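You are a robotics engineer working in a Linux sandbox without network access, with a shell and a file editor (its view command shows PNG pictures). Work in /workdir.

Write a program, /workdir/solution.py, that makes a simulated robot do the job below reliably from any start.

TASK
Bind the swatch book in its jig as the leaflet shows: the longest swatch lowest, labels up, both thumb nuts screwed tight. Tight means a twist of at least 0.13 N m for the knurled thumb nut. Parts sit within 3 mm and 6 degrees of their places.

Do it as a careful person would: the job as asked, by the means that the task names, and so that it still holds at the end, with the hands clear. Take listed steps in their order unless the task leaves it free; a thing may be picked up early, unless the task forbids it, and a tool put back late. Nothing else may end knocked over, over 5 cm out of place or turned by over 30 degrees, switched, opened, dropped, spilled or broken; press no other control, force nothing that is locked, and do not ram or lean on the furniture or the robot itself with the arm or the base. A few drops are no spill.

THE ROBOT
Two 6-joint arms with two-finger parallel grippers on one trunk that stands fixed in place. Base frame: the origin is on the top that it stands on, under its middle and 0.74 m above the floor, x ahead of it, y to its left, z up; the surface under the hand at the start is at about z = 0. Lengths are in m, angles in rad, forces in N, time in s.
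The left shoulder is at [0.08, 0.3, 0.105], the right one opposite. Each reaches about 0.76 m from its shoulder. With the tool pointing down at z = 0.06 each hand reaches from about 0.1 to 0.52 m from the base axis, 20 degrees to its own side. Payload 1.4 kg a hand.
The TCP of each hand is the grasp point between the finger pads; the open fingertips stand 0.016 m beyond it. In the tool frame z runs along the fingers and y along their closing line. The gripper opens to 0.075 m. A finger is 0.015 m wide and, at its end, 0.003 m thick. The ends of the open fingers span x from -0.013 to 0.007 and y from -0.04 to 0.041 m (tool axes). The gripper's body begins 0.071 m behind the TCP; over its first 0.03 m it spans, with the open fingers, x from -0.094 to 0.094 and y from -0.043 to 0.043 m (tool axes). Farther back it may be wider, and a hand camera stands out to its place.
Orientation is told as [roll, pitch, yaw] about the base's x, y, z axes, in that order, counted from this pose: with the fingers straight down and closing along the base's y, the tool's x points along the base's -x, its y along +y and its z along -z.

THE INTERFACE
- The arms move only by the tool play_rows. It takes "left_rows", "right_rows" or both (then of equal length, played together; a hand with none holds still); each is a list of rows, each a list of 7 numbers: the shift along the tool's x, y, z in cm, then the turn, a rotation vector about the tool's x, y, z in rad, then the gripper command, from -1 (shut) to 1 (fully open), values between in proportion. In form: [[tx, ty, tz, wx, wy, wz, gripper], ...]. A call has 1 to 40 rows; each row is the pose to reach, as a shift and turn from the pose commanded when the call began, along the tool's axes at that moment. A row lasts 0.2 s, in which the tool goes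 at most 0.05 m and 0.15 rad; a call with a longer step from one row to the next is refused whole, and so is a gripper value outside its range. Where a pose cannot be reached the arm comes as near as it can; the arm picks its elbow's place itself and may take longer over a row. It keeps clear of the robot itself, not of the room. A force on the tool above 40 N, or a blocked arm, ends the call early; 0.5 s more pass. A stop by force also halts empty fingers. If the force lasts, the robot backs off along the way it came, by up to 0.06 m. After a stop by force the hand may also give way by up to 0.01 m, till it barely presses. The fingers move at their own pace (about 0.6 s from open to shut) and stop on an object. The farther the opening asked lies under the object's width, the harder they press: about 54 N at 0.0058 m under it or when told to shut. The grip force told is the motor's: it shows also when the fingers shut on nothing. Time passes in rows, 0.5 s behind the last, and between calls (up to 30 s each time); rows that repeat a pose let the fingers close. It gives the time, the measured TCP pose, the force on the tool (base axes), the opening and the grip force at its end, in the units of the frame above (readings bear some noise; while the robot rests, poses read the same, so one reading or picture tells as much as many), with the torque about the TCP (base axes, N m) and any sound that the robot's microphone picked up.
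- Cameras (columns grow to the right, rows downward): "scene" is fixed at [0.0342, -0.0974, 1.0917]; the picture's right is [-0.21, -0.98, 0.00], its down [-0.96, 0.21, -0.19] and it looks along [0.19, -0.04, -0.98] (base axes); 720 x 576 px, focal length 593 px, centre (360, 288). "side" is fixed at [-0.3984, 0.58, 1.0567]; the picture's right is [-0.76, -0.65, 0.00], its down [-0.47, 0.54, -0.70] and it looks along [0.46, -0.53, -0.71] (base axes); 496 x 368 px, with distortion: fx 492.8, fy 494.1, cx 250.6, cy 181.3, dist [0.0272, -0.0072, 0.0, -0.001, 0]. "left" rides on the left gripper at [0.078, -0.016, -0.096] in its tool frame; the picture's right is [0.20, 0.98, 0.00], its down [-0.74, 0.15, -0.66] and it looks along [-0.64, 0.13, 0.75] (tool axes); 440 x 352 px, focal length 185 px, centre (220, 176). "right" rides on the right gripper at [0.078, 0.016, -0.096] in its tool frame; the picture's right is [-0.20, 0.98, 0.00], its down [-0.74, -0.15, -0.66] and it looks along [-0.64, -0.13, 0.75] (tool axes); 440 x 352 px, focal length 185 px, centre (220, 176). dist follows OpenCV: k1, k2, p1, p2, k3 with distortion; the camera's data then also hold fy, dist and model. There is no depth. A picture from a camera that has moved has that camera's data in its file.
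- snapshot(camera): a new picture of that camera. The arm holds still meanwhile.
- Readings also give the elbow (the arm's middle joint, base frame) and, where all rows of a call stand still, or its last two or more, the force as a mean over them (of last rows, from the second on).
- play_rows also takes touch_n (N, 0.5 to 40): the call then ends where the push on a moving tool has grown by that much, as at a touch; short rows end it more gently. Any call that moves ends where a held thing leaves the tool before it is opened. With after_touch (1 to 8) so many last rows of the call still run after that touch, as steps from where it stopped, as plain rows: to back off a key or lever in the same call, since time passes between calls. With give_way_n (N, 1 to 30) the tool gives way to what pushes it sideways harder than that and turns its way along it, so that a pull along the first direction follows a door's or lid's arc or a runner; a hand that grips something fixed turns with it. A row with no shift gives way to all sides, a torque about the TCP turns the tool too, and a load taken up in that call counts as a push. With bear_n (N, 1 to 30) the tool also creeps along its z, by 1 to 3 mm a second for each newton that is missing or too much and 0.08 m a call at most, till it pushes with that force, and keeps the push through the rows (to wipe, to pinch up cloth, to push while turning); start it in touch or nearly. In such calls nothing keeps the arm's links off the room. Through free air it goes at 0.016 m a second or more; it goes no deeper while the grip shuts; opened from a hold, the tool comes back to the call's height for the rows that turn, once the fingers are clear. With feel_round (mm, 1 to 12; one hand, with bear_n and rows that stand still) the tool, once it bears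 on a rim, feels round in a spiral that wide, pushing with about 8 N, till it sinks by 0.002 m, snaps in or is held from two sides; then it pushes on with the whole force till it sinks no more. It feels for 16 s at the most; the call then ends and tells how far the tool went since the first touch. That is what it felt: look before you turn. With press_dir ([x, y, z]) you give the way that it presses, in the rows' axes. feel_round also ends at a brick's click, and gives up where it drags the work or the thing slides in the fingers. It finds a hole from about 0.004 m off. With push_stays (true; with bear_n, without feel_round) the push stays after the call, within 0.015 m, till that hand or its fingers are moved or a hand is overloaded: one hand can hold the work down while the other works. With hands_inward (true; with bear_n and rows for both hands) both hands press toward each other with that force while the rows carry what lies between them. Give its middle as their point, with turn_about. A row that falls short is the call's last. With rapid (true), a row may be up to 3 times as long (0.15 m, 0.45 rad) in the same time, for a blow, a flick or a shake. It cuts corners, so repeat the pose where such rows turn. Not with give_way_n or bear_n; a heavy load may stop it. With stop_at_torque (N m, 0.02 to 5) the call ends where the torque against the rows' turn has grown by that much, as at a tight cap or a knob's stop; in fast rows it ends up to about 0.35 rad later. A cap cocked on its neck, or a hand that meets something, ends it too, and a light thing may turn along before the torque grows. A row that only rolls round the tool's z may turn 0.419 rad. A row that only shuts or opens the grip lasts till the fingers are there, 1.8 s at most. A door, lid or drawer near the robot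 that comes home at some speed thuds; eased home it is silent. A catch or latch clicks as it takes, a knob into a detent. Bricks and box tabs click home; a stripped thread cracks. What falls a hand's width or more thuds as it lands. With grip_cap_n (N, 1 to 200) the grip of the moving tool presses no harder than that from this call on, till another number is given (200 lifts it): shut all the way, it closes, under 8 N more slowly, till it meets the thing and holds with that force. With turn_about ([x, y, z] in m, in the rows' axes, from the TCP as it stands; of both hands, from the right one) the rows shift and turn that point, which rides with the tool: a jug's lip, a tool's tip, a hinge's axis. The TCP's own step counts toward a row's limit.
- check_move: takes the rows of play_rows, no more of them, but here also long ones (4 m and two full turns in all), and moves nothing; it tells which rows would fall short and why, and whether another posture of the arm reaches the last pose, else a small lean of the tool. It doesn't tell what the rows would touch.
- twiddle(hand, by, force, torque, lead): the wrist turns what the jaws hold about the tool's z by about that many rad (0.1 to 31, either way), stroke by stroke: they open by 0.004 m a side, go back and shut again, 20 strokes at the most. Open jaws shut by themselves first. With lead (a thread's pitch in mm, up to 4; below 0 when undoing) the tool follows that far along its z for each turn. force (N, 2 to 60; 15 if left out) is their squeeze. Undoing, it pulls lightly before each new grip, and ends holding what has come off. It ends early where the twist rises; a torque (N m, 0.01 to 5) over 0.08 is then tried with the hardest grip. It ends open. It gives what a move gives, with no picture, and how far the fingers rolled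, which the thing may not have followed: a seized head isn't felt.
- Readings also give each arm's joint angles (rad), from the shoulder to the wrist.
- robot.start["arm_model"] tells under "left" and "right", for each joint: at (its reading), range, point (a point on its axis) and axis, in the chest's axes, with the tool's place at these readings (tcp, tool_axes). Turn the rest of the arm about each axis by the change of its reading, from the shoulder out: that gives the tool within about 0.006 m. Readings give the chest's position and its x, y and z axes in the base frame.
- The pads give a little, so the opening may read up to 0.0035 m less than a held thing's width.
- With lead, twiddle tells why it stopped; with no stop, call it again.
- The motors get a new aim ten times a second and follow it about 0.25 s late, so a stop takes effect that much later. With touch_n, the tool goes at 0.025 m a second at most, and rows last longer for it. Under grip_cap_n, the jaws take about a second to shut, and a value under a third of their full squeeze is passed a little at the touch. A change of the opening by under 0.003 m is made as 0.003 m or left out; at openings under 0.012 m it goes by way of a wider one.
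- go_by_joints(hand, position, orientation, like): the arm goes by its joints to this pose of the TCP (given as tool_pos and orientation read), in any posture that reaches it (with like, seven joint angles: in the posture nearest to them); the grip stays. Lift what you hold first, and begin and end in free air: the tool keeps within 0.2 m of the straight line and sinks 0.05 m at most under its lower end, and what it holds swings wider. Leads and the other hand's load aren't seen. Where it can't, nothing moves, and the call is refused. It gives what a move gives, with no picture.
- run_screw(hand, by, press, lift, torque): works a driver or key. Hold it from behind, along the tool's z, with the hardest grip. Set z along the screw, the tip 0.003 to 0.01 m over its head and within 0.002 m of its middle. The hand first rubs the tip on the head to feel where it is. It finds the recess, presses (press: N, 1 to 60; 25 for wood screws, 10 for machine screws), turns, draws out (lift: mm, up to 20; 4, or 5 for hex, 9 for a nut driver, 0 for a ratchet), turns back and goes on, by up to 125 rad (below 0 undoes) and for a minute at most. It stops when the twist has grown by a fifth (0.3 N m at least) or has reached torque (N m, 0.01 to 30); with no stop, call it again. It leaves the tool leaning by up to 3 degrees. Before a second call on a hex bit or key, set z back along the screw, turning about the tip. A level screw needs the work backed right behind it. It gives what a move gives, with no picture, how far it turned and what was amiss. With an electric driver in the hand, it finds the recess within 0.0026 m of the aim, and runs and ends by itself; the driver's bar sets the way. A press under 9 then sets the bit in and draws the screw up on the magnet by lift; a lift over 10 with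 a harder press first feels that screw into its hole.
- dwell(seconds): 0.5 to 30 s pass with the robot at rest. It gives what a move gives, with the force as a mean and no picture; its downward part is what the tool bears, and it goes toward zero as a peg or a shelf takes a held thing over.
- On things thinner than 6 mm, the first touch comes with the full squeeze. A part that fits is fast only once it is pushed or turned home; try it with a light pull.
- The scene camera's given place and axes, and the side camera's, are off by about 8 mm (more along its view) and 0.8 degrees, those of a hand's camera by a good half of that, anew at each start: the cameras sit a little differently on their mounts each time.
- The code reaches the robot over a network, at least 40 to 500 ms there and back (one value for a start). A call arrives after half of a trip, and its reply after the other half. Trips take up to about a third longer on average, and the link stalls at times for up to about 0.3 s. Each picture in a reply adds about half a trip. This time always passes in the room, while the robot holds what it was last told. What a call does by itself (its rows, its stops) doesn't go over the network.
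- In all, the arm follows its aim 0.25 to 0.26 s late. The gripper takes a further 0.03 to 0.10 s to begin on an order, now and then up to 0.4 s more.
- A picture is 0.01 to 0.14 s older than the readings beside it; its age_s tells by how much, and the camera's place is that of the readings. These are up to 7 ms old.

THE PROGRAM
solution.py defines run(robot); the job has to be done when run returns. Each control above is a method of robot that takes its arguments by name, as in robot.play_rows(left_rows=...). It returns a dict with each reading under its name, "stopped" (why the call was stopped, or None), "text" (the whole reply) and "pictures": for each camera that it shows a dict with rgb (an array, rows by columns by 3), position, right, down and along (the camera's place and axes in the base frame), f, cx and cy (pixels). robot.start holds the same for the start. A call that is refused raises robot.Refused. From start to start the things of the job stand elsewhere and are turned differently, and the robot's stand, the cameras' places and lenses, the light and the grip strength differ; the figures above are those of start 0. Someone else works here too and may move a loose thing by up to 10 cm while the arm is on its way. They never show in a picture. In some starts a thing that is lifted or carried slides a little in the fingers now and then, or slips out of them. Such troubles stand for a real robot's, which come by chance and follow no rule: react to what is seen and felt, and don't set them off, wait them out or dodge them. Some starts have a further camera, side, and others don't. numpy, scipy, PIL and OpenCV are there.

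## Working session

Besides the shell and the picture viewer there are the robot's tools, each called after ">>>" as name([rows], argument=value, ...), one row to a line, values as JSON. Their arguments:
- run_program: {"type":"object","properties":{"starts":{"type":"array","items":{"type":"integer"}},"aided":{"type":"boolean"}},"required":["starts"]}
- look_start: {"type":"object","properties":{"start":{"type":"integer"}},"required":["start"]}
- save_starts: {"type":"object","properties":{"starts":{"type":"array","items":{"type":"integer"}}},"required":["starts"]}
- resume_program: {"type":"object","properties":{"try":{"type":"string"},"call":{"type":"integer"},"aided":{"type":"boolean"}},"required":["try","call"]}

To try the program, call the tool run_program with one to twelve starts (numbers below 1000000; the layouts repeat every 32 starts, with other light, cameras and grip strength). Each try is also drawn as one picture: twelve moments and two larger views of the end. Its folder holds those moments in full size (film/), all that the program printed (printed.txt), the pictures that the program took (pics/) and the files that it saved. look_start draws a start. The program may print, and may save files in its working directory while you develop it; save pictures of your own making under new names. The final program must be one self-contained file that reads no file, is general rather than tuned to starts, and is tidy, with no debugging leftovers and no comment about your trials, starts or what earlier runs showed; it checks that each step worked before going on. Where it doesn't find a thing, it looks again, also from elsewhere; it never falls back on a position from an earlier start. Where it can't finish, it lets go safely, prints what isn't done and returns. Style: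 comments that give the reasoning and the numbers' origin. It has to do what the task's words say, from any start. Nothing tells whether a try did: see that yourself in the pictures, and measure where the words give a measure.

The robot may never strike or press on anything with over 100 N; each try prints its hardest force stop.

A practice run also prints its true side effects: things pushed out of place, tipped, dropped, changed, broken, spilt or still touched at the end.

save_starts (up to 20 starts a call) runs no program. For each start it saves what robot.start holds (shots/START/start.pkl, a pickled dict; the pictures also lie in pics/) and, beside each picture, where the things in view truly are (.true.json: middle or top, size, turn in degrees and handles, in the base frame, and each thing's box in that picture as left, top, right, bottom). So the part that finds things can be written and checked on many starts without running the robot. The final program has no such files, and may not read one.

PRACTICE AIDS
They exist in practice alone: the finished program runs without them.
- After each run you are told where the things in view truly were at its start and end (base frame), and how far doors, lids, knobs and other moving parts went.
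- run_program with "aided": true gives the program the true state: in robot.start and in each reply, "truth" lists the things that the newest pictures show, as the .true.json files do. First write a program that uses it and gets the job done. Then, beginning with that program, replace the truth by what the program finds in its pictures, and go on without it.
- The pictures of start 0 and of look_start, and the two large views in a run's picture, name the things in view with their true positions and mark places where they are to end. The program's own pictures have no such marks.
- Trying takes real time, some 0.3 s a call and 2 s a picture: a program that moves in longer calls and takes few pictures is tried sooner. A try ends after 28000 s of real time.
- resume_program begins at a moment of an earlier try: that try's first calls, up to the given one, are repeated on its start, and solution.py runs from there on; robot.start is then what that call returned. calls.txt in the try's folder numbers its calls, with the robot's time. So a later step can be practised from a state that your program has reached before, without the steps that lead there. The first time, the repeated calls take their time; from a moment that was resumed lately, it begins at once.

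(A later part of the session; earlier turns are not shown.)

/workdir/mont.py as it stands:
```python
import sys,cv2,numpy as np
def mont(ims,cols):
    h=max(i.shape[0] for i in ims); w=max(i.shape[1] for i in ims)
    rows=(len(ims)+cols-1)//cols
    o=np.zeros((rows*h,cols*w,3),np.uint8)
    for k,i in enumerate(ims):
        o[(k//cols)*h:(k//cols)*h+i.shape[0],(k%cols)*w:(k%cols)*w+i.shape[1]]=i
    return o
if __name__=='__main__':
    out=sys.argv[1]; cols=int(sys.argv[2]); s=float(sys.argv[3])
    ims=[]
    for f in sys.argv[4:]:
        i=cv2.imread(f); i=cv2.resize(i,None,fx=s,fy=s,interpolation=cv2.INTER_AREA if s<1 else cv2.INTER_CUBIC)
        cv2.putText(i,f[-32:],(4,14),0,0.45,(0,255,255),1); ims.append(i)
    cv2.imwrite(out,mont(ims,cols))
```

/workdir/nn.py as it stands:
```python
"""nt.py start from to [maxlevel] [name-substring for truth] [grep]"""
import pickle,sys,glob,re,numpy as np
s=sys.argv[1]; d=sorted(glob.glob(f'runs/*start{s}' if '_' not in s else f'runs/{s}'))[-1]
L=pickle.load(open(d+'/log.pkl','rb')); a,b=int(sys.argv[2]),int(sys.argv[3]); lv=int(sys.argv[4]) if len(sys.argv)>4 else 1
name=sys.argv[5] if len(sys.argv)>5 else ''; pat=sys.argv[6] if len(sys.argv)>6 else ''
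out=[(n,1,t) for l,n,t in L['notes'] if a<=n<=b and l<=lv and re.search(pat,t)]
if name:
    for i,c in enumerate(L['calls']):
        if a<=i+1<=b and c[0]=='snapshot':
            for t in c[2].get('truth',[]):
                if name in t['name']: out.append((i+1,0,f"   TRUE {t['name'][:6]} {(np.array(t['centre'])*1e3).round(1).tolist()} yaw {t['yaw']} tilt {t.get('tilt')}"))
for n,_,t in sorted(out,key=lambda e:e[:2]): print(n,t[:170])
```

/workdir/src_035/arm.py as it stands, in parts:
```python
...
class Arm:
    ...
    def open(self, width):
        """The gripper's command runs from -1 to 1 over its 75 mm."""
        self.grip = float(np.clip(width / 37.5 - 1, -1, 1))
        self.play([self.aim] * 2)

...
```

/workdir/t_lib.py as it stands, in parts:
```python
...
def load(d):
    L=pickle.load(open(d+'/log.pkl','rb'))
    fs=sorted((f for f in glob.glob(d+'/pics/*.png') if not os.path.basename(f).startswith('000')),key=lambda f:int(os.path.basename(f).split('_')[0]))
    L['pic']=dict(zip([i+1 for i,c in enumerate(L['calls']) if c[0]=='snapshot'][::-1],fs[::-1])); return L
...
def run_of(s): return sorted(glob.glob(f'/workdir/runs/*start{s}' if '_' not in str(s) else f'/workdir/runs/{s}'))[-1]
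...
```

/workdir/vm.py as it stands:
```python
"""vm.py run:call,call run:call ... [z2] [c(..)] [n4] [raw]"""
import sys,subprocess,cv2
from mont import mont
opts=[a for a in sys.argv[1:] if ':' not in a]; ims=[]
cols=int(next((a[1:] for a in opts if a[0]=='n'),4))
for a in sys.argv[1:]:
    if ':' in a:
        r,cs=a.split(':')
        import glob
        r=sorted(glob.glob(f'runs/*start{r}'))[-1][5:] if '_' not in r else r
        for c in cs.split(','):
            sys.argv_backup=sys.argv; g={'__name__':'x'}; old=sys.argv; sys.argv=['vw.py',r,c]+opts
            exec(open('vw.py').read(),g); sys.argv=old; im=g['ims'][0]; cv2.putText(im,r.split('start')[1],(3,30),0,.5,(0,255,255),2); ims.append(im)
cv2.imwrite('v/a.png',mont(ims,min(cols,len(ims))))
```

```bash
cd /workdir && cat > t_land.py <<'E'
import glob,pickle,collections,sys,numpy as np,re
tot=0
for f in sorted(glob.glob('runs/0[123]*/log.pkl')):
    if int(f[5:8])<19: continue
    try: L=pickle.load(open(f,'rb')); C=L['calls']
    except Exception as e: continue
    if len(C)<400: continue
    tot+=1
    for n,(name,kw,rep) in enumerate(C):
        if 'left the tool' in str(rep.get('stopped')):
            picks=[t for l,m,t in L['notes'] if m<=n and t.startswith('PICK')]
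            if not picks: continue
            part=picks[-1][5:].split(' left')[0].split(' right')[0]
            if 'nut' in part: continue
            key=part.split()[0]
            side='left' if 'left_rows' in kw else 'right'
            pos=np.array(rep[side+'_tool_pos'])*1e3
            for m in range(n+1,min(n+60,len(C))):
                ts=[t for t in C[m][2].get('truth') or [] if t['name'].startswith(key) and 'leaflet' not in t['name']]
                if C[m][0]=='snapshot' and ts:
                    t=ts[0]; c=np.array(t['centre'])*1e3
                    print(f[5:-8],n,part,'hand',pos.round(),'lands',c.round(),'dist %.0f'%np.hypot(*(c-pos)[:2]),'tilt',t.get('tilt')); break
print(tot)
E
python t_land.py
```

```text
019_start74 256 blue swatch hand [263. 310.  84.] lands [237. 304.  14.] dist 27 tilt 0
019_start74 316 green swatch hand [218. 465.  43.] lands [177. 467.  14.] dist 41 tilt 0
019_start74 317 green swatch hand [-210. -575.  167.] lands [177. 467.  14.] dist 1112 tilt 0
020_start71 88 black swatch hand [219. -71.  88.] lands [168. -83.  14.] dist 53 tilt 0
020_start76 570 header card hand [338.  11.  88.] lands [354. -53.  16.] dist 66 tilt 32
020_start77 33 back board hand [373.  93.  88.] lands [379.  90.  25.] dist 6 tilt 0
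024_start104 175 green swatch hand [378. -30.  31.] lands [340. -34.   2.] dist 38 tilt 0
024_start88 419 header card hand [341. 204.  84.] lands [342. 200.  47.] dist 4 tilt 0
024_start94 439 orange swatch hand [354.  37.  95.] lands [344.  72.  11.] dist 37 tilt 12
024_start94 622 white swatch hand [370. 524.  85.] lands [397. 494.   2.] dist 40 tilt 0
030_start112 35 back board hand [ 302. -103.   94.] lands [320. -79.  41.] dist 30 tilt 0
030_start112 212 black swatch hand [ 250. -380.   88.] lands [ 219. -385.   14.] dist 31 tilt 0
030_start236 86 black swatch hand [ 305. -268.   39.] lands [ 257. -273.   14.] dist 48 tilt 0
030_start236 499 binding strip hand [ 413. -217.   88.] lands [ 410. -196.    6.] dist 21 tilt 0
030_start298 253 back board hand [357. 156. 100.] lands [335. 157.  37.] dist 22 tilt 12
030_start298 716 back board hand [369. 166.  40.] lands [331. 155.  37.] dist 39 tilt 13
031_start19 65 back board hand [302. 195.  40.] lands [301. 200.  35.] dist 5 tilt 0
033_start1024 373 white swatch hand [ 387. -463.   20.] lands [ 382. -436.    2.] dist 28 tilt 0
033_start1029 537 binding strip hand [374. -61.  89.] lands [ 391. -108.   14.] dist 50 tilt 180
033_start1029 566 binding strip hand [393. -98.  88.] lands [ 408. -104.   13.] dist 16 tilt 90
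033_start1030 94 black swatch hand [344. 128.  90.] lands [293.  88.  18.] dist 65 tilt 0
033_start1030 211 red swatch hand [310. 137.  86.] lands [247. 101.  10.] dist 72 tilt 7
033_start1037 402 white swatch hand [ 414. -458.   93.] lands [ 387. -423.    2.] dist 44 tilt 0
033_start1037 490 header card hand [ 306. -124.   82.] lands [ 338. -166.   13.] dist 52 tilt 3
033_start1037 634 binding strip hand [ 362. -304.   36.] lands [ 363. -304.   14.] dist 2 tilt 0
033_start1037 671 binding strip hand [ 355. -304.   82.] lands [ 369. -293.   14.] dist 17 tilt 0
033_start1041 392 binding strip hand [376.  70. 102.] lands [364.  17.  11.] dist 54 tilt 15
034_start1035 63 back board hand [306.   8.  86.] lands [317.  21.  42.] dist 17 tilt 5
034_start1044 203 green swatch hand [260. 343.  83.] lands [227. 340.  14.] dist 33 tilt 0
034_start1050 35 back board hand [375.  98.  86.] lands [387. 124.  30.] dist 29 tilt 4
034_start1051 37 back board hand [377. 301.  87.] lands [376. 326.  33.] dist 25 tilt 5
034_start1053 185 red swatch hand [341. 201.  83.] lands [299. 151.  15.] dist 65 tilt 30
035_start1029 130 blue swatch hand [234. 219.  41.] lands [193. 226.  14.] dist 41 tilt 0
035_start1039 359 header card hand [350. 189.  85.] lands [371. 154.  22.] dist 41 tilt 49
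035_start1039 436 header card hand [370. 145.  41.] lands [372. 156.  22.] dist 12 tilt 50
98
```

```bash
cd /workdir && python nn.py 035_start1049 0 660 1 header "scene scene header|PICK (head|white)|TROUBLE|find header|moved|shut|POSTURE|ink|ends|laid" | cut -c1-170 | awk '!/TRUE/ {print; next} {k=$0; sub(/^[0-9]+/,"",k); if (k!=p) print; p=k}' | grep -v -E "^(1[0-9][0-9]|2[0-9][0-9]) " | head -100
```

```text
5    TRUE header [373.0, -294.0, 14.0] yaw -112.0 tilt 0
12 scene scene pink swatch 0.74 [241.5 15.4 12.0] -0.15
12 scene scene header card 0.75 [367.7 -306.7 12.0] 2.8
32   shut 59.2 25.4
51 TROUBLE the back board is not to be seen in its place
72   shut 53.2 25.7
312 PICK pink swatch right cost 0.00 G 0.00 -0.00 flip False
315   find pink swatch score 0.79 agree 0.98 0.98 off [-0.05 -1.14 0.03 -0.04 -0.10 -0.57]
317   find pink swatch score 0.78 agree 0.91 0.91 off [0.03 -0.78 -0.41 -0.06 -0.08 0.05]
319   find pink swatch score 0.69 agree 0.89 0.89 off [-0.02 -0.09 -0.43 0.08 -0.04 0.16]
321   find pink swatch score 0.73 agree 0.86 0.84 off [0.20 0.28 0.31 0.06 -0.23 0.04]
323   shut 53.2 25.4
324   find pink swatch score 0.68 agree 0.95 0.97 off [-0.43 0.01 -0.48 -0.53 -0.17 0.07]
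329   find pink swatch score 0.71 agree 0.92 0.92 off [-0.14 -0.05 -0.10 0.34 -0.22 -0.02]
338   find pink swatch score 0.72 agree 0.85 0.85 off [-0.17 0.01 -0.05 0.39 -0.11 0.07]
340 PUT pink swatch [0.82 0.51 3.8 0.08 0.44 -0.05]
345   find pink swatch score 0.80 agree 0.84 0.84 off [0.40 -0.13 -0.71 -0.18 0.26 -0.01]
345   in place pink swatch off [0.40 -0.13 -0.71 -0.18 0.26 -0.01]
349 PICK header card right cost 0.00 G 0.00 0.00 slant False tip False spot [360.0 40.0 0.00]
355   find header card score 0.46 agree 0.68 0.69 off [3.8 0.78 -2.9 0.88 4.4 -0.26]
355   ink 0.84 0.90
355   ends 0.44 0.04
355   moved 55.0
357   find header card score 0.44 agree 0.63 0.61 off [-0.74 -0.68 0.94 0.97 1.57 0.99]
357 TROUBLE the header card is not where it was
363 scene scene header card 0.45 [362.7 -301.6 7.0] 2.8
363 scene scene header card 0.45 [362.7 -301.6 7.0] 2.8
370 scene scene header card 0.53 [390.4 -305.9 7.0] 1.06
379 scene scene header card 0.54 [379.0 -329.0 7.0] 1.23
388 scene scene header card 0.52 [390.1 -306.0 7.0] 1.06
399 scene scene header card 0.45 [362.8 -301.5 7.0] 2.8
399 scene scene header card 0.45 [362.8 -301.5 7.0] 2.8
400 PICK header card right cost 3.7 G 7.9 20.0 slant False tip False spot [360.0 40.0 0.00]
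406   find header card score 0.41 agree 0.64 0.51 off [1.71 -0.71 -0.08 3.1 -8.4 -1.01]
406   find header card score 0.41 agree 0.64 0.37 off [1.71 -0.72 -0.08 3.2 -8.5 -1.00]
406 TROUBLE the header card is not where it was
410 scene scene header card 0.45 [392.6 -313.4 7.0] 2.7
410 scene scene header card 0.45 [392.6 -313.4 7.0] 2.7
417 scene scene header card 0.47 [391.9 -309.2 7.0] 0.95
426 scene scene header card 0.53 [379.3 -329.0 7.0] 1.33
435 scene scene header card 0.46 [391.8 -309.4 7.0] 0.95
446 scene scene header card 0.45 [392.6 -313.5 7.0] 2.7
446 scene scene header card 0.45 [392.6 -313.5 7.0] 2.7
447 PICK header card right cost 2.3 G 0.00 0.00 slant False tip False spot [360.0 40.0 0.00]
453   find header card score 0.44 agree 0.23 0.39 off [-1.68 -0.51 -3.7 6.4 40.7 2.3]
453   find header card score 0.53 agree 0.23 0.46 off [-4.9 0.83 -17.1 5.1 65.8 5.0]
453 TROUBLE the header card is not where it was
457 scene scene header card 0.43 [390.3 -305.7 7.0] 1.05
457 scene scene header card 0.43 [390.3 -305.7 7.0] 1.05
464 scene scene header card 0.43 [390.4 -305.8 7.0] 1.06
473 scene scene header card 0.50 [370.2 -329.2 7.0] 0.98
482 scene scene header card 0.43 [372.0 -329.1 7.0] 1.03
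493 scene scene header card 0.43 [372.6 -330.4 7.0] 0.99
493 scene scene header card 0.43 [372.6 -330.4 7.0] 0.99
494 PICK header card right cost 1.10 G 12.0 0.00 slant False tip False spot [360.0 40.0 2.6]
500   find header card score 0.54 agree 0.28 0.60 off [28.3 0.98 -3.5 -4.4 28.8 17.5]
500   find header card score 0.54 agree 0.28 0.71 off [25.5 15.3 -2.6 -9.3 28.5 12.4]
500   ink 0.10 1.12
500   moved 0.31
500 POSTURE header card Header 0.00 True
500 TROUBLE the header card lies another way than it seemed
504 PICK header card right cost 5.1 G 14.1 10.0 slant False tip False spot [360.0 40.0 2.6]
510   find header card score 0.58 agree 0.71 0.69 off [-1.96 0.10 -2.3 1.81 -1.47 -1.15]
510   find header card score 0.58 agree 0.74 0.66 off [-2.2 0.13 -2.5 2.2 -1.78 -1.18]
510   ink 1.08 0.12
510   ends 0.45 0.83
510   moved 0.00
510 POSTURE header card Header 0.00 True
510 TROUBLE the header card lies another way than it seemed
510 PICK white swatch right cost 2.3 G -14.1 -10.0 flip False
521   moved 360.9
527   shut 52.8 26.5
528    TRUE header [370.0, -292.0, 14.0] yaw -111.0 tilt 0
547 PICK header card right cost 0.09 G 0.00 -0.00 flip False
558   find header card score 0.58 agree 0.41 0.62 off [-1.51 4.4 -3.1 1.36 4.1 1.00]
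558   find header card score 0.60 agree 0.46 0.62 off [-1.34 4.7 -3.0 1.22 7.0 0.45]
558   ink 0.11 0.07
558   moved 5.2
558 POSTURE header card Header 1.71 False
558 TROUBLE the header card lies another way than it seemed
562 PICK header card right cost 3.3 G -36.6 36.0 slant False tip True spot [340.0 80.0 -1.05]
568   find header card score 0.59 agree 0.52 0.53 off [-3.8 -1.61 3.0 -0.25 0.79 -5.2]
568   find header card score 0.58 agree 0.54 0.62 off [-14.2 2.5 15.1 0.88 -9.7 -1.94]
568   moved 55.0
570   find header card score 0.58 agree 0.46 0.60 off [1.57 1.08 1.53 0.05 -6.8 -1.98]
570   find header card score 0.66 agree 0.59 0.67 off [-0.71 2.6 6.2 4.4 -22.1 5.0]
570   moved 122.4
572   find header card score 0.52 agree 0.48 0.58 off [-13.3 3.7 6.7 1.53 -1.36 -3.2]
572   find header card score 0.54 agree 0.53 0.75 off [-8.1 3.6 7.9 4.9 -15.4 5.7]
572   moved 820.8
575   find header card score 0.52 agree 0.65 0.61 off [-0.87 -0.74 0.50 0.77 -0.63 -0.39]
575   find header card score 0.60 agree 0.65 0.66 off [-9.3 0.93 2.9 0.93 -0.68 -0.47]
577   find header card score 0.51 agree 0.76 0.61 off [-0.88 -0.02 0.56 1.60 -2.8 1.60]
577   find header card score 0.51 agree 0.76 0.76 off [-1.26 0.07 0.68 1.67 -2.7 1.46]
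577   moved 41.2
579   find header card score 0.59 agree 0.74 0.61 off [0.68 -0.09 -0.48 -0.17 0.00 -0.38]
579   find header card score 0.59 agree 0.74 0.61 off [0.73 -0.10 -0.50 -0.20 -0.00 -0.39]
581   shut 0.00 10.8
582 TROUBLE the fingers missed the header card
588 PICK header card right cost 3.6 G -36.6 36.0 slant False tip True spot [340.0 80.0 -1.05]
```

```bash
cd /workdir && python nn.py 035_start1028 690 1070 1 "" "TURN|TROUBLE|stroke|PUT|PICK|SHORT" | cut -c1-150 | head -90
```

```text
722 PUT second thumb nut 0.00 0.00 1.68 [-0.45 -0.26 -2.5]
726   stroke [0.11 0.07 0.12] 18.8 11.2 [0.45 0.68 47.0]
750   stroke [0.11 0.08 0.09] 18.8 12.4 [4.6 2.9 44.6]
750 TURN second thumb nut turned 5.1 firm False twist 0.01
762   stroke [0.09 0.08 0.07] 18.8 8.7 [1.93 1.98 49.3]
762 TURN second thumb nut turned 9.1 firm False twist 0.00
774   stroke [0.10 0.11 0.05] 18.8 10.7 [3.5 2.8 43.0]
774 TURN second thumb nut turned 13.2 firm False twist 0.02
785   stroke [0.07 0.10 0.08] 19.1 11.9 [3.7 2.7 43.8]
785 TURN second thumb nut turned 17.2 firm False twist 0.01
796   stroke [0.09 0.10 0.08] 19.5 12.7 [4.9 3.5 42.2]
796 TURN second thumb nut turned 21.2 firm False twist 0.01
806   stroke [0.13 0.05 0.12] 18.8 13.0 [6.4 3.8 44.4]
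806 TURN second thumb nut turned 25.2 firm False twist 0.04
815   stroke [0.08 0.07 0.08] 18.8 9.5 [0.82 1.71 42.5]
815 TURN second thumb nut turned 29.3 firm False twist -0.00
826   stroke [0.08 0.10 0.09] 18.8 49.8 [4.4 3.2 41.7]
826 TURN second thumb nut turned 33.3 firm True twist 0.02
836 SHORT left [-6.1 8.1 6.9 0.04 -0.02 -0.32] False
837 TROUBLE the left arm was stopped: stopped in row 13 (left hand): the held thing left the tool; the commanded pose is now the measured one
853 SHORT left [-16.1 2.4 -9.5 0.04 0.07 -0.04] False
854 TROUBLE the left arm was stopped: stopped in row 16 (left hand): the held thing left the tool; the commanded pose is now the measured one
869 SHORT left [-14.7 3.7 6.2 0.06 -0.06 -0.94] False
870 TROUBLE the left arm was stopped: stopped in row 6 (left hand): the held thing left the tool; the commanded pose is now the measured one
885   stroke [0.21 0.16 0.15] 18.5 49.9 [1.06 1.02 42.8]
885 TURN second thumb nut turned 37.3 firm True twist 0.12
894 SHORT left [-18.4 1.23 -9.2 0.04 0.08 -0.05] False
895 TROUBLE the left arm was stopped: stopped in row 16 (left hand): the held thing left the tool; the commanded pose is now the measured one
910 SHORT left [-13.8 5.5 6.9 0.06 -0.06 -0.90] False
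911 TROUBLE the left arm was stopped: stopped in row 6 (left hand): the held thing left the tool; the commanded pose is now the measured one
929   stroke [0.23 0.15 0.12] 18.5 49.7 [2.7 2.1 44.8]
929 TURN second thumb nut turned 41.3 firm True twist 0.15
940 SHORT left [-13.3 1.66 7.8 0.06 -0.06 -0.85] False
941 TROUBLE the left arm was stopped: stopped in row 7 (left hand): the held thing left the tool; the commanded pose is now the measured one
958 SHORT left [-7.1 9.4 6.1 0.04 -0.00 -0.22] False
959 TROUBLE the left arm was stopped: stopped in row 14 (left hand): the held thing left the tool; the commanded pose is now the measured one
974 SHORT left [-14.2 3.1 4.7 0.06 -0.05 -0.83] False
975 TROUBLE the left arm was stopped: stopped in row 7 (left hand): the held thing left the tool; the commanded pose is now the measured one
990   stroke [0.29 0.23 0.14] 18.8 49.8 [1.94 1.92 41.6]
990 TURN second thumb nut turned 45.4 firm True twist 0.20
999 SHORT left [-14.5 4.8 -8.7 0.05 0.06 -0.04] False
1000 TROUBLE the left arm was stopped: stopped in row 16 (left hand): the held thing left the tool; the commanded pose is now the measured one
1015 SHORT left [-17.7 13.0 3.6 0.08 -0.03 -0.82] False
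1016 TROUBLE the left arm was stopped: stopped in row 7 (left hand): the held thing left the tool; the commanded pose is now the measured one
1033 SHORT left [-12.9 5.5 2.7 0.06 -0.05 -0.78] False
1034 TROUBLE the left arm was stopped: stopped in row 8 (left hand): the held thing left the tool; the commanded pose is now the measured one
1051   stroke [0.35 0.29 0.22] 18.8 50.7 [1.74 1.23 42.7]
1051 TURN second thumb nut turned 49.4 firm True twist 0.27
1063   stroke [0.37 0.31 0.25] 18.8 50.4 [0.58 1.11 42.0]
1063 TURN second thumb nut turned 53.4 firm True twist 0.29
```

```bash
cd /workdir && python - <<'E'
from t_lib import *
L=load(run_of('035_start1028'))
for n in list(range(826,872))+list(range(1040,1064)):
    name,kw,r=L['calls'][n-1]
    rows=kw.get('left_rows')
    if name=='play_rows' and rows: print(n,len(rows),'g%.1f'%rows[-1][-1],'turn %.2f'%rows[-1][5],'pos',(np.array(r['left_tool_pos'])*1e3).round(1),'yaw %.2f'%r['left_orientation'][2],'open %.1f'%(r['left_opening']*1e3),'F',r['left_ft_force'],'T',r['left_wrist_torque'],str(r['stopped'])[:20])
    else: print(n,name)
E
python vm.py 035_start1028:832,847,863,879,1045,1057 n3 z1.1
```

```text
826 15 g-1.0 turn 1.30 pos [363.2  -4.9  77.1] yaw -2.78 open 18.8 F [6.1, -7.1, 3.4] T [-0.02, 0.23, 0.09] None
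827 3 g-1.0 turn -0.04 pos [362.5  -5.4  76.9] yaw -2.79 open 18.8 F [1.9, -1.3, 1.0] T [0.01, 0.03, -0.07] None
828 2 g0.0 turn 0.00 pos [362.2  -5.3  76.8] yaw -2.79 open 38.0 F [-2.1, 2.6, -2.2] T [-0.02, 0.04, -0.1] None
829 40 g0.0 turn 2.65 pos [360.7  -8.9  80. ] yaw 0.82 open 38.0 F [8.8, -8.0, 2.1] T [0.04, 0.17, -0.08] None
830 4 g0.0 turn -0.36 pos [361.1 -10.3  81.4] yaw 1.19 open 38.0 F [8.0, -6.0, 1.3] T [0.04, 0.15, -0.1] None
831 snapshot
832 3 g0.0 turn -0.01 pos [363.7  -6.8  81.1] yaw 1.22 open 38.0 F [6.4, -5.9, 1.3] T [0.0, 0.18, -0.06] None
833 3 g0.0 turn 0.01 pos [363.6  -5.6  77.8] yaw 1.22 open 38.0 F [-0.9, -2.7, 2.4] T [0.06, 0.08, -0.02] None
834 4 g-1.0 turn 0.00 pos [364.4  -6.1  77.6] yaw 1.22 open 18.8 F [-0.6, -1.9, 4.2] T [0.25, 0.07, 0.01] None
835 16 g-1.0 turn 1.43 pos [364.3  -9.8  75.4] yaw -0.13 open 18.2 F [-11.2, 8.9, -0.5] T [-0.05, -0.11, 0.43] None
836 15 g-1.0 turn 1.31 pos [367.8 -21.8  74.4] yaw -1.20 open 0.0 F [-0.7, 1.2, -1.4] T [0.06, 0.09, -0.11] stopped in row 13 (l
837 go_by_joints
838 2 g-0.6 turn 0.00 pos [367.6 -22.1  74.4] yaw -1.19 open 14.9 F [0.6, -0.1, -0.3] T [-0.01, -0.01, -0.03] None
839 4 g-0.6 turn -0.00 pos [369.5 -24.   89.4] yaw -1.19 open 14.9 F [-9.4, 10.6, -5.8] T [-0.1, -0.11, 0.02] None
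840 3 g-0.6 turn -0.00 pos [370.  -24.7 101.7] yaw -1.19 open 14.9 F [-9.0, 10.4, -4.4] T [-0.13, 0.0, -0.01] None
841 23 g-0.6 turn 1.64 pos [359.8  -7.3 100.1] yaw -2.81 open 14.9 F [6.5, -6.7, 2.0] T [0.11, 0.17, 0.08] None
842 2 g1.0 turn 0.00 pos [359.3  -8.1 100. ] yaw -2.81 open 74.9 F [4.5, -5.0, -0.3] T [0.07, 0.14, 0.08] None
843 snapshot
844 2 g0.0 turn 0.00 pos [359.2  -8.2 100.1] yaw -2.81 open 38.0 F [6.0, -6.5, 1.5] T [0.03, 0.14, 0.08] None
845 5 g0.0 turn -0.04 pos [359.7  -8.1  77.7] yaw -2.81 open 38.0 F [1.4, 0.1, 4.0] T [0.04, 0.18, -0.06] None
846 40 g0.0 turn 2.63 pos [361.   -9.8  78.6] yaw 0.82 open 38.0 F [7.6, -6.6, 1.7] T [0.04, 0.11, -0.1] None
847 4 g0.0 turn -0.36 pos [361.2 -10.6  78.5] yaw 1.19 open 38.0 F [7.1, -6.1, 1.8] T [0.07, 0.12, -0.03] None
848 snapshot
849 3 g0.0 turn -0.01 pos [363.3  -7.7  80.3] yaw 1.22 open 38.0 F [8.0, -7.3, 0.8] T [-0.13, -0.05, -0.04] None
850 3 g0.0 turn 0.02 pos [362.   -6.9  79.9] yaw 1.21 open 38.0 F [-8.5, 4.5, -2.8] T [0.0, -0.15, 0.06] None
851 3 g0.0 turn -0.03 pos [364.6  -5.6  77.9] yaw 1.22 open 38.0 F [-2.1, -0.4, 2.9] T [0.1, 0.07, -0.05] None
852 4 g-1.0 turn 0.00 pos [364.6  -5.4  77.7] yaw 1.22 open 18.8 F [-3.7, 1.8, 3.1] T [0.11, -0.16, -0.02] None
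853 16 g-1.0 turn 1.44 pos [376.7 -10.1  76.8] yaw -0.16 open 0.0 F [1.5, -0.1, -0.7] T [0.11, 0.07, -0.04] stopped in row 16 (l
854 go_by_joints
855 2 g-0.6 turn 0.00 pos [377.8  -9.4  76.7] yaw -0.16 open 14.9 F [1.3, -2.0, 0.8] T [0.02, 0.0, -0.01] None
856 4 g-0.6 turn -0.00 pos [379.9  -9.2  91.5] yaw -0.16 open 14.9 F [-9.3, 7.6, -4.9] T [-0.06, -0.15, 0.02] None
857 3 g-0.6 turn -0.01 pos [378.   -9.2 101.1] yaw -0.16 open 14.9 F [-9.8, 8.2, -4.4] T [-0.08, -0.1, -0.07] None
858 35 g-0.6 turn 2.67 pos [361.4  -8.5 100.1] yaw -2.81 open 14.9 F [6.6, -6.8, 2.9] T [0.15, 0.01, 0.07] None
859 2 g1.0 turn 0.00 pos [360.8  -8.3 100.5] yaw -2.81 open 74.6 F [6.5, -6.8, 2.2] T [0.16, 0.02, 0.07] None
860 snapshot
861 2 g0.0 turn 0.00 pos [360.7  -8.8 100.6] yaw -2.81 open 37.6 F [7.5, -6.5, 2.4] T [0.16, 0.01, 0.08] None
862 5 g0.0 turn -0.03 pos [360.3  -8.1  79.7] yaw -2.81 open 37.6 F [7.3, -8.3, 2.0] T [0.16, 0.02, -0.04] None
863 40 g0.0 turn 2.62 pos [363.   -8.9  79.2] yaw 0.82 open 37.6 F [8.1, -8.4, 2.5] T [0.06, 0.07, -0.07] None
864 4 g0.0 turn -0.36 pos [362.9  -9.9  80.9] yaw 1.19 open 37.6 F [8.9, -5.6, 2.1] T [0.13, 0.1, -0.09] None
865 snapshot
866 3 g0.0 turn -0.01 pos [365.3  -7.8  80.6] yaw 1.22 open 37.6 F [4.7, -3.3, -0.4] T [-0.12, -0.02, -0.08] None
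867 4 g-1.0 turn 0.00 pos [364.8  -7.4  80.6] yaw 1.22 open 18.8 F [4.2, -4.0, 0.2] T [-0.15, -0.01, -0.12] None
868 16 g-1.0 turn 1.43 pos [366.7 -11.1  76.5] yaw -0.15 open 17.8 F [-9.3, 8.7, 1.1] T [0.02, -0.12, 0.19] None
869 15 g-1.0 turn 1.31 pos [374.7 -15.3  77.1] yaw -0.57 open 0.0 F [2.0, 0.3, 0.2] T [0.03, 0.13, -0.07] stopped in row 6 (le
870 go_by_joints
871 2 g-0.6 turn 0.00 pos [375.1 -15.2  77.1] yaw -0.56 open 14.9 F [-0.2, -0.4, 0.4] T [0.01, 0.0, -0.01] None
1040 snapshot
1041 2 g0.0 turn 0.00 pos [357.9  -7.4  98.6] yaw -2.81 open 37.6 F [5.8, -5.8, 2.2] T [0.1, 0.11, 0.03] None
1042 5 g0.0 turn -0.03 pos [358.9  -5.8  72.8] yaw -2.81 open 37.6 F [-1.6, 1.3, 2.6] T [0.18, 0.06, 0.05] None
1043 40 g0.0 turn 2.62 pos [362.3  -5.5  76.4] yaw 0.82 open 37.6 F [7.6, -8.3, 3.1] T [0.03, 0.14, -0.08] None
1044 4 g0.0 turn -0.36 pos [360.9  -5.5  76.8] yaw 1.19 open 37.6 F [8.9, -5.6, 2.8] T [0.07, 0.09, -0.09] None
1045 snapshot
1046 3 g0.0 turn 0.01 pos [361.9  -6.2  75.2] yaw 1.21 open 37.6 F [-7.0, 7.5, -3.1] T [-0.17, -0.07, -0.04] None
1047 3 g0.0 turn -0.00 pos [363.6  -8.5  79.2] yaw 1.21 open 37.6 F [-6.9, 8.0, -2.9] T [-0.08, -0.09, -0.07] None
1048 4 g-1.0 turn 0.00 pos [362.6  -8.2  79. ] yaw 1.21 open 18.8 F [-6.9, 8.1, 0.1] T [-0.17, -0.09, -0.05] None
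1049 16 g-1.0 turn 1.43 pos [360.2 -10.1  76.8] yaw -0.14 open 18.8 F [-7.2, 7.7, 0.0] T [0.03, 0.08, 0.35] None
1050 15 g-1.0 turn 1.31 pos [359.   -8.8  76.7] yaw -1.46 open 18.8 F [9.1, -7.4, 6.2] T [-0.01, 0.1, 0.29] None
1051 15 g-1.0 turn 1.29 pos [360.3  -6.8  78. ] yaw -2.77 open 18.8 F [5.1, -7.9, 3.2] T [0.03, 0.07, 0.22] None
1052 3 g-1.0 turn -0.05 pos [359.8  -6.8  77.7] yaw -2.79 open 18.8 F [-1.0, 0.1, -0.7] T [-0.02, -0.03, -0.14] None
1053 2 g0.0 turn 0.00 pos [359.3  -6.5  77.6] yaw -2.78 open 37.6 F [-2.0, 0.8, -1.1] T [0.04, -0.03, -0.06] None
1054 40 g0.0 turn 2.66 pos [360.4  -8.3  77. ] yaw 0.82 open 37.6 F [8.7, -7.5, 2.6] T [0.07, 0.15, -0.07] None
1055 4 g0.0 turn -0.36 pos [358.8  -8.3  77.1] yaw 1.19 open 37.6 F [8.6, -5.7, 2.1] T [0.09, 0.13, -0.04] None
1056 snapshot
1057 3 g0.0 turn -0.02 pos [363.8  -7.1  80.4] yaw 1.21 open 37.6 F [-9.4, 6.2, -2.8] T [-0.16, -0.08, -0.06] None
1058 3 g0.0 turn -0.01 pos [363.5  -5.   75.2] yaw 1.22 open 37.6 F [7.0, -7.2, 1.1] T [0.0, 0.17, -0.05] None
1059 3 g0.0 turn 0.01 pos [363.8  -6.7  79.6] yaw 1.22 open 37.6 F [1.3, -1.0, -3.4] T [-0.09, -0.13, -0.04] None
1060 4 g-1.0 turn 0.00 pos [363.9  -7.   79.9] yaw 1.22 open 18.8 F [1.2, -0.5, -0.6] T [-0.14, -0.11, -0.03] None
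1061 16 g-1.0 turn 1.44 pos [363.1 -10.3  75.8] yaw -0.12 open 18.8 F [-7.9, 7.9, -0.4] T [0.06, -0.01, 0.37] None
1062 15 g-1.0 turn 1.31 pos [359.   -8.6  76.2] yaw -1.45 open 19.1 F [9.3, -8.7, 5.1] T [0.12, 0.17, 0.31] None
1063 15 g-1.0 turn 1.30 pos [359.2  -7.2  77.3] yaw -2.76 open 18.8 F [5.8, -7.9, 3.4] T [0.05, 0.16, 0.25] NoneTraceback (most recent call last):
  File "/workdir/vm.py", line 13, in <module>
    exec(open('vw.py').read(),g); sys.argv=old; im=g['ims'][0]; cv2.putText(im,r.split('start')[1],(3,30),0,.5,(0,255,255),2); ims.append(im)
    ~~~~^^^^^^^^^^^^^^^^^^^^^^^^
  File "<string>", line 10, in <module>
KeyError: 832
```

```bash
cd /workdir && python - <<'E'
from t_lib import *
L=load(run_of('033_start1029'))
print([(n,L['calls'][n-1][1]['camera']) for n in sorted(L['pic']) if 565<n<700]); print(list(L['states']))
E
python nn.py 033_start1029 566 700 1 strip "scene|PICK|TROUBLE" | cut -c1-150 | awk '!/TRUE/ {print; next} {k=$0; sub(/^[0-9]+/,"",k); if (k!=p) print; p=k}' | head -30
```

```text
[(574, 'right'), (578, 'scene'), (584, 'right'), (587, 'right'), (591, 'scene'), (597, 'right'), (600, 'right'), (604, 'scene'), (610, 'right'), (613, 'right'), (617, 'scene'), (618, 'scene'), (624, 'left'), (628, 'scene'), (634, 'left'), (636, 'left'), (638, 'left'), (642, 'left'), (652, 'scene'), (658, 'left'), (667, 'right'), (671, 'scene'), (672, 'scene'), (678, 'left'), (680, 'left'), (682, 'left'), (685, 'left'), (689, 'left'), (699, 'scene')]
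[0, 1, 2, 3, 4, 5, 6, 7, 8, 9, 10, 't542', 't571', 't584', 't597', 't610', 't624', 't646', 't658', 't693', 't699', 't722', 't734', 't774', 't803', 't825', 't840', 't862', 't879', 't901', 't940']
568 TROUBLE the right arm was stopped: stopped in row 5 (right hand): the held thing left the tool; the commanded pose is now the measured one
574    TRUE bindin [408.0, -104.0, 13.0] yaw 77.0 tilt 90
578 scene scene binding strip 0.63 [289.4 10.4 54.1] 1.83
578 PICK binding strip right cost 25.3 G 0.00 -0.00 flip False
584 TROUBLE the binding strip is not where it was
591 scene scene binding strip 0.67 [272.8 -11.9 54.1] 2.8
591 PICK binding strip right cost 0.22 G 0.00 -0.00 flip False
597 TROUBLE the binding strip is not where it was
604 scene scene binding strip 0.66 [219.5 -5.3 54.1] 2.7
604 PICK binding strip right cost 0.95 G 0.00 -0.00 flip False
610 TROUBLE the binding strip is not where it was
617 scene scene binding strip 0.60 [289.3 10.6 54.1] 1.83
618 PICK binding strip left cost 28.4 G 0.00 0.00 slant False tip False spot [340.0 160.0 0.79]
624 TROUBLE there is no room for the fingers beside the binding strip
628 PICK binding strip left cost 0.24 G -0.00 10.0 slant False tip False spot [340.0 140.0 0.00]
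646 TROUBLE the fingers missed the binding strip
652 PICK binding strip left cost 0.70 G -0.00 10.0 slant False tip False spot [340.0 140.0 0.00]
658 TROUBLE the binding strip is not where it was
671 scene scene binding strip 0.58 [288.6 12.6 54.1] 1.89
672 PICK binding strip left cost 1.62 G 0.00 0.00 slant False tip False spot [340.0 140.0 0.00]
693 TROUBLE the fingers missed the binding strip
699 TROUBLE the binding strip is out of reach
```

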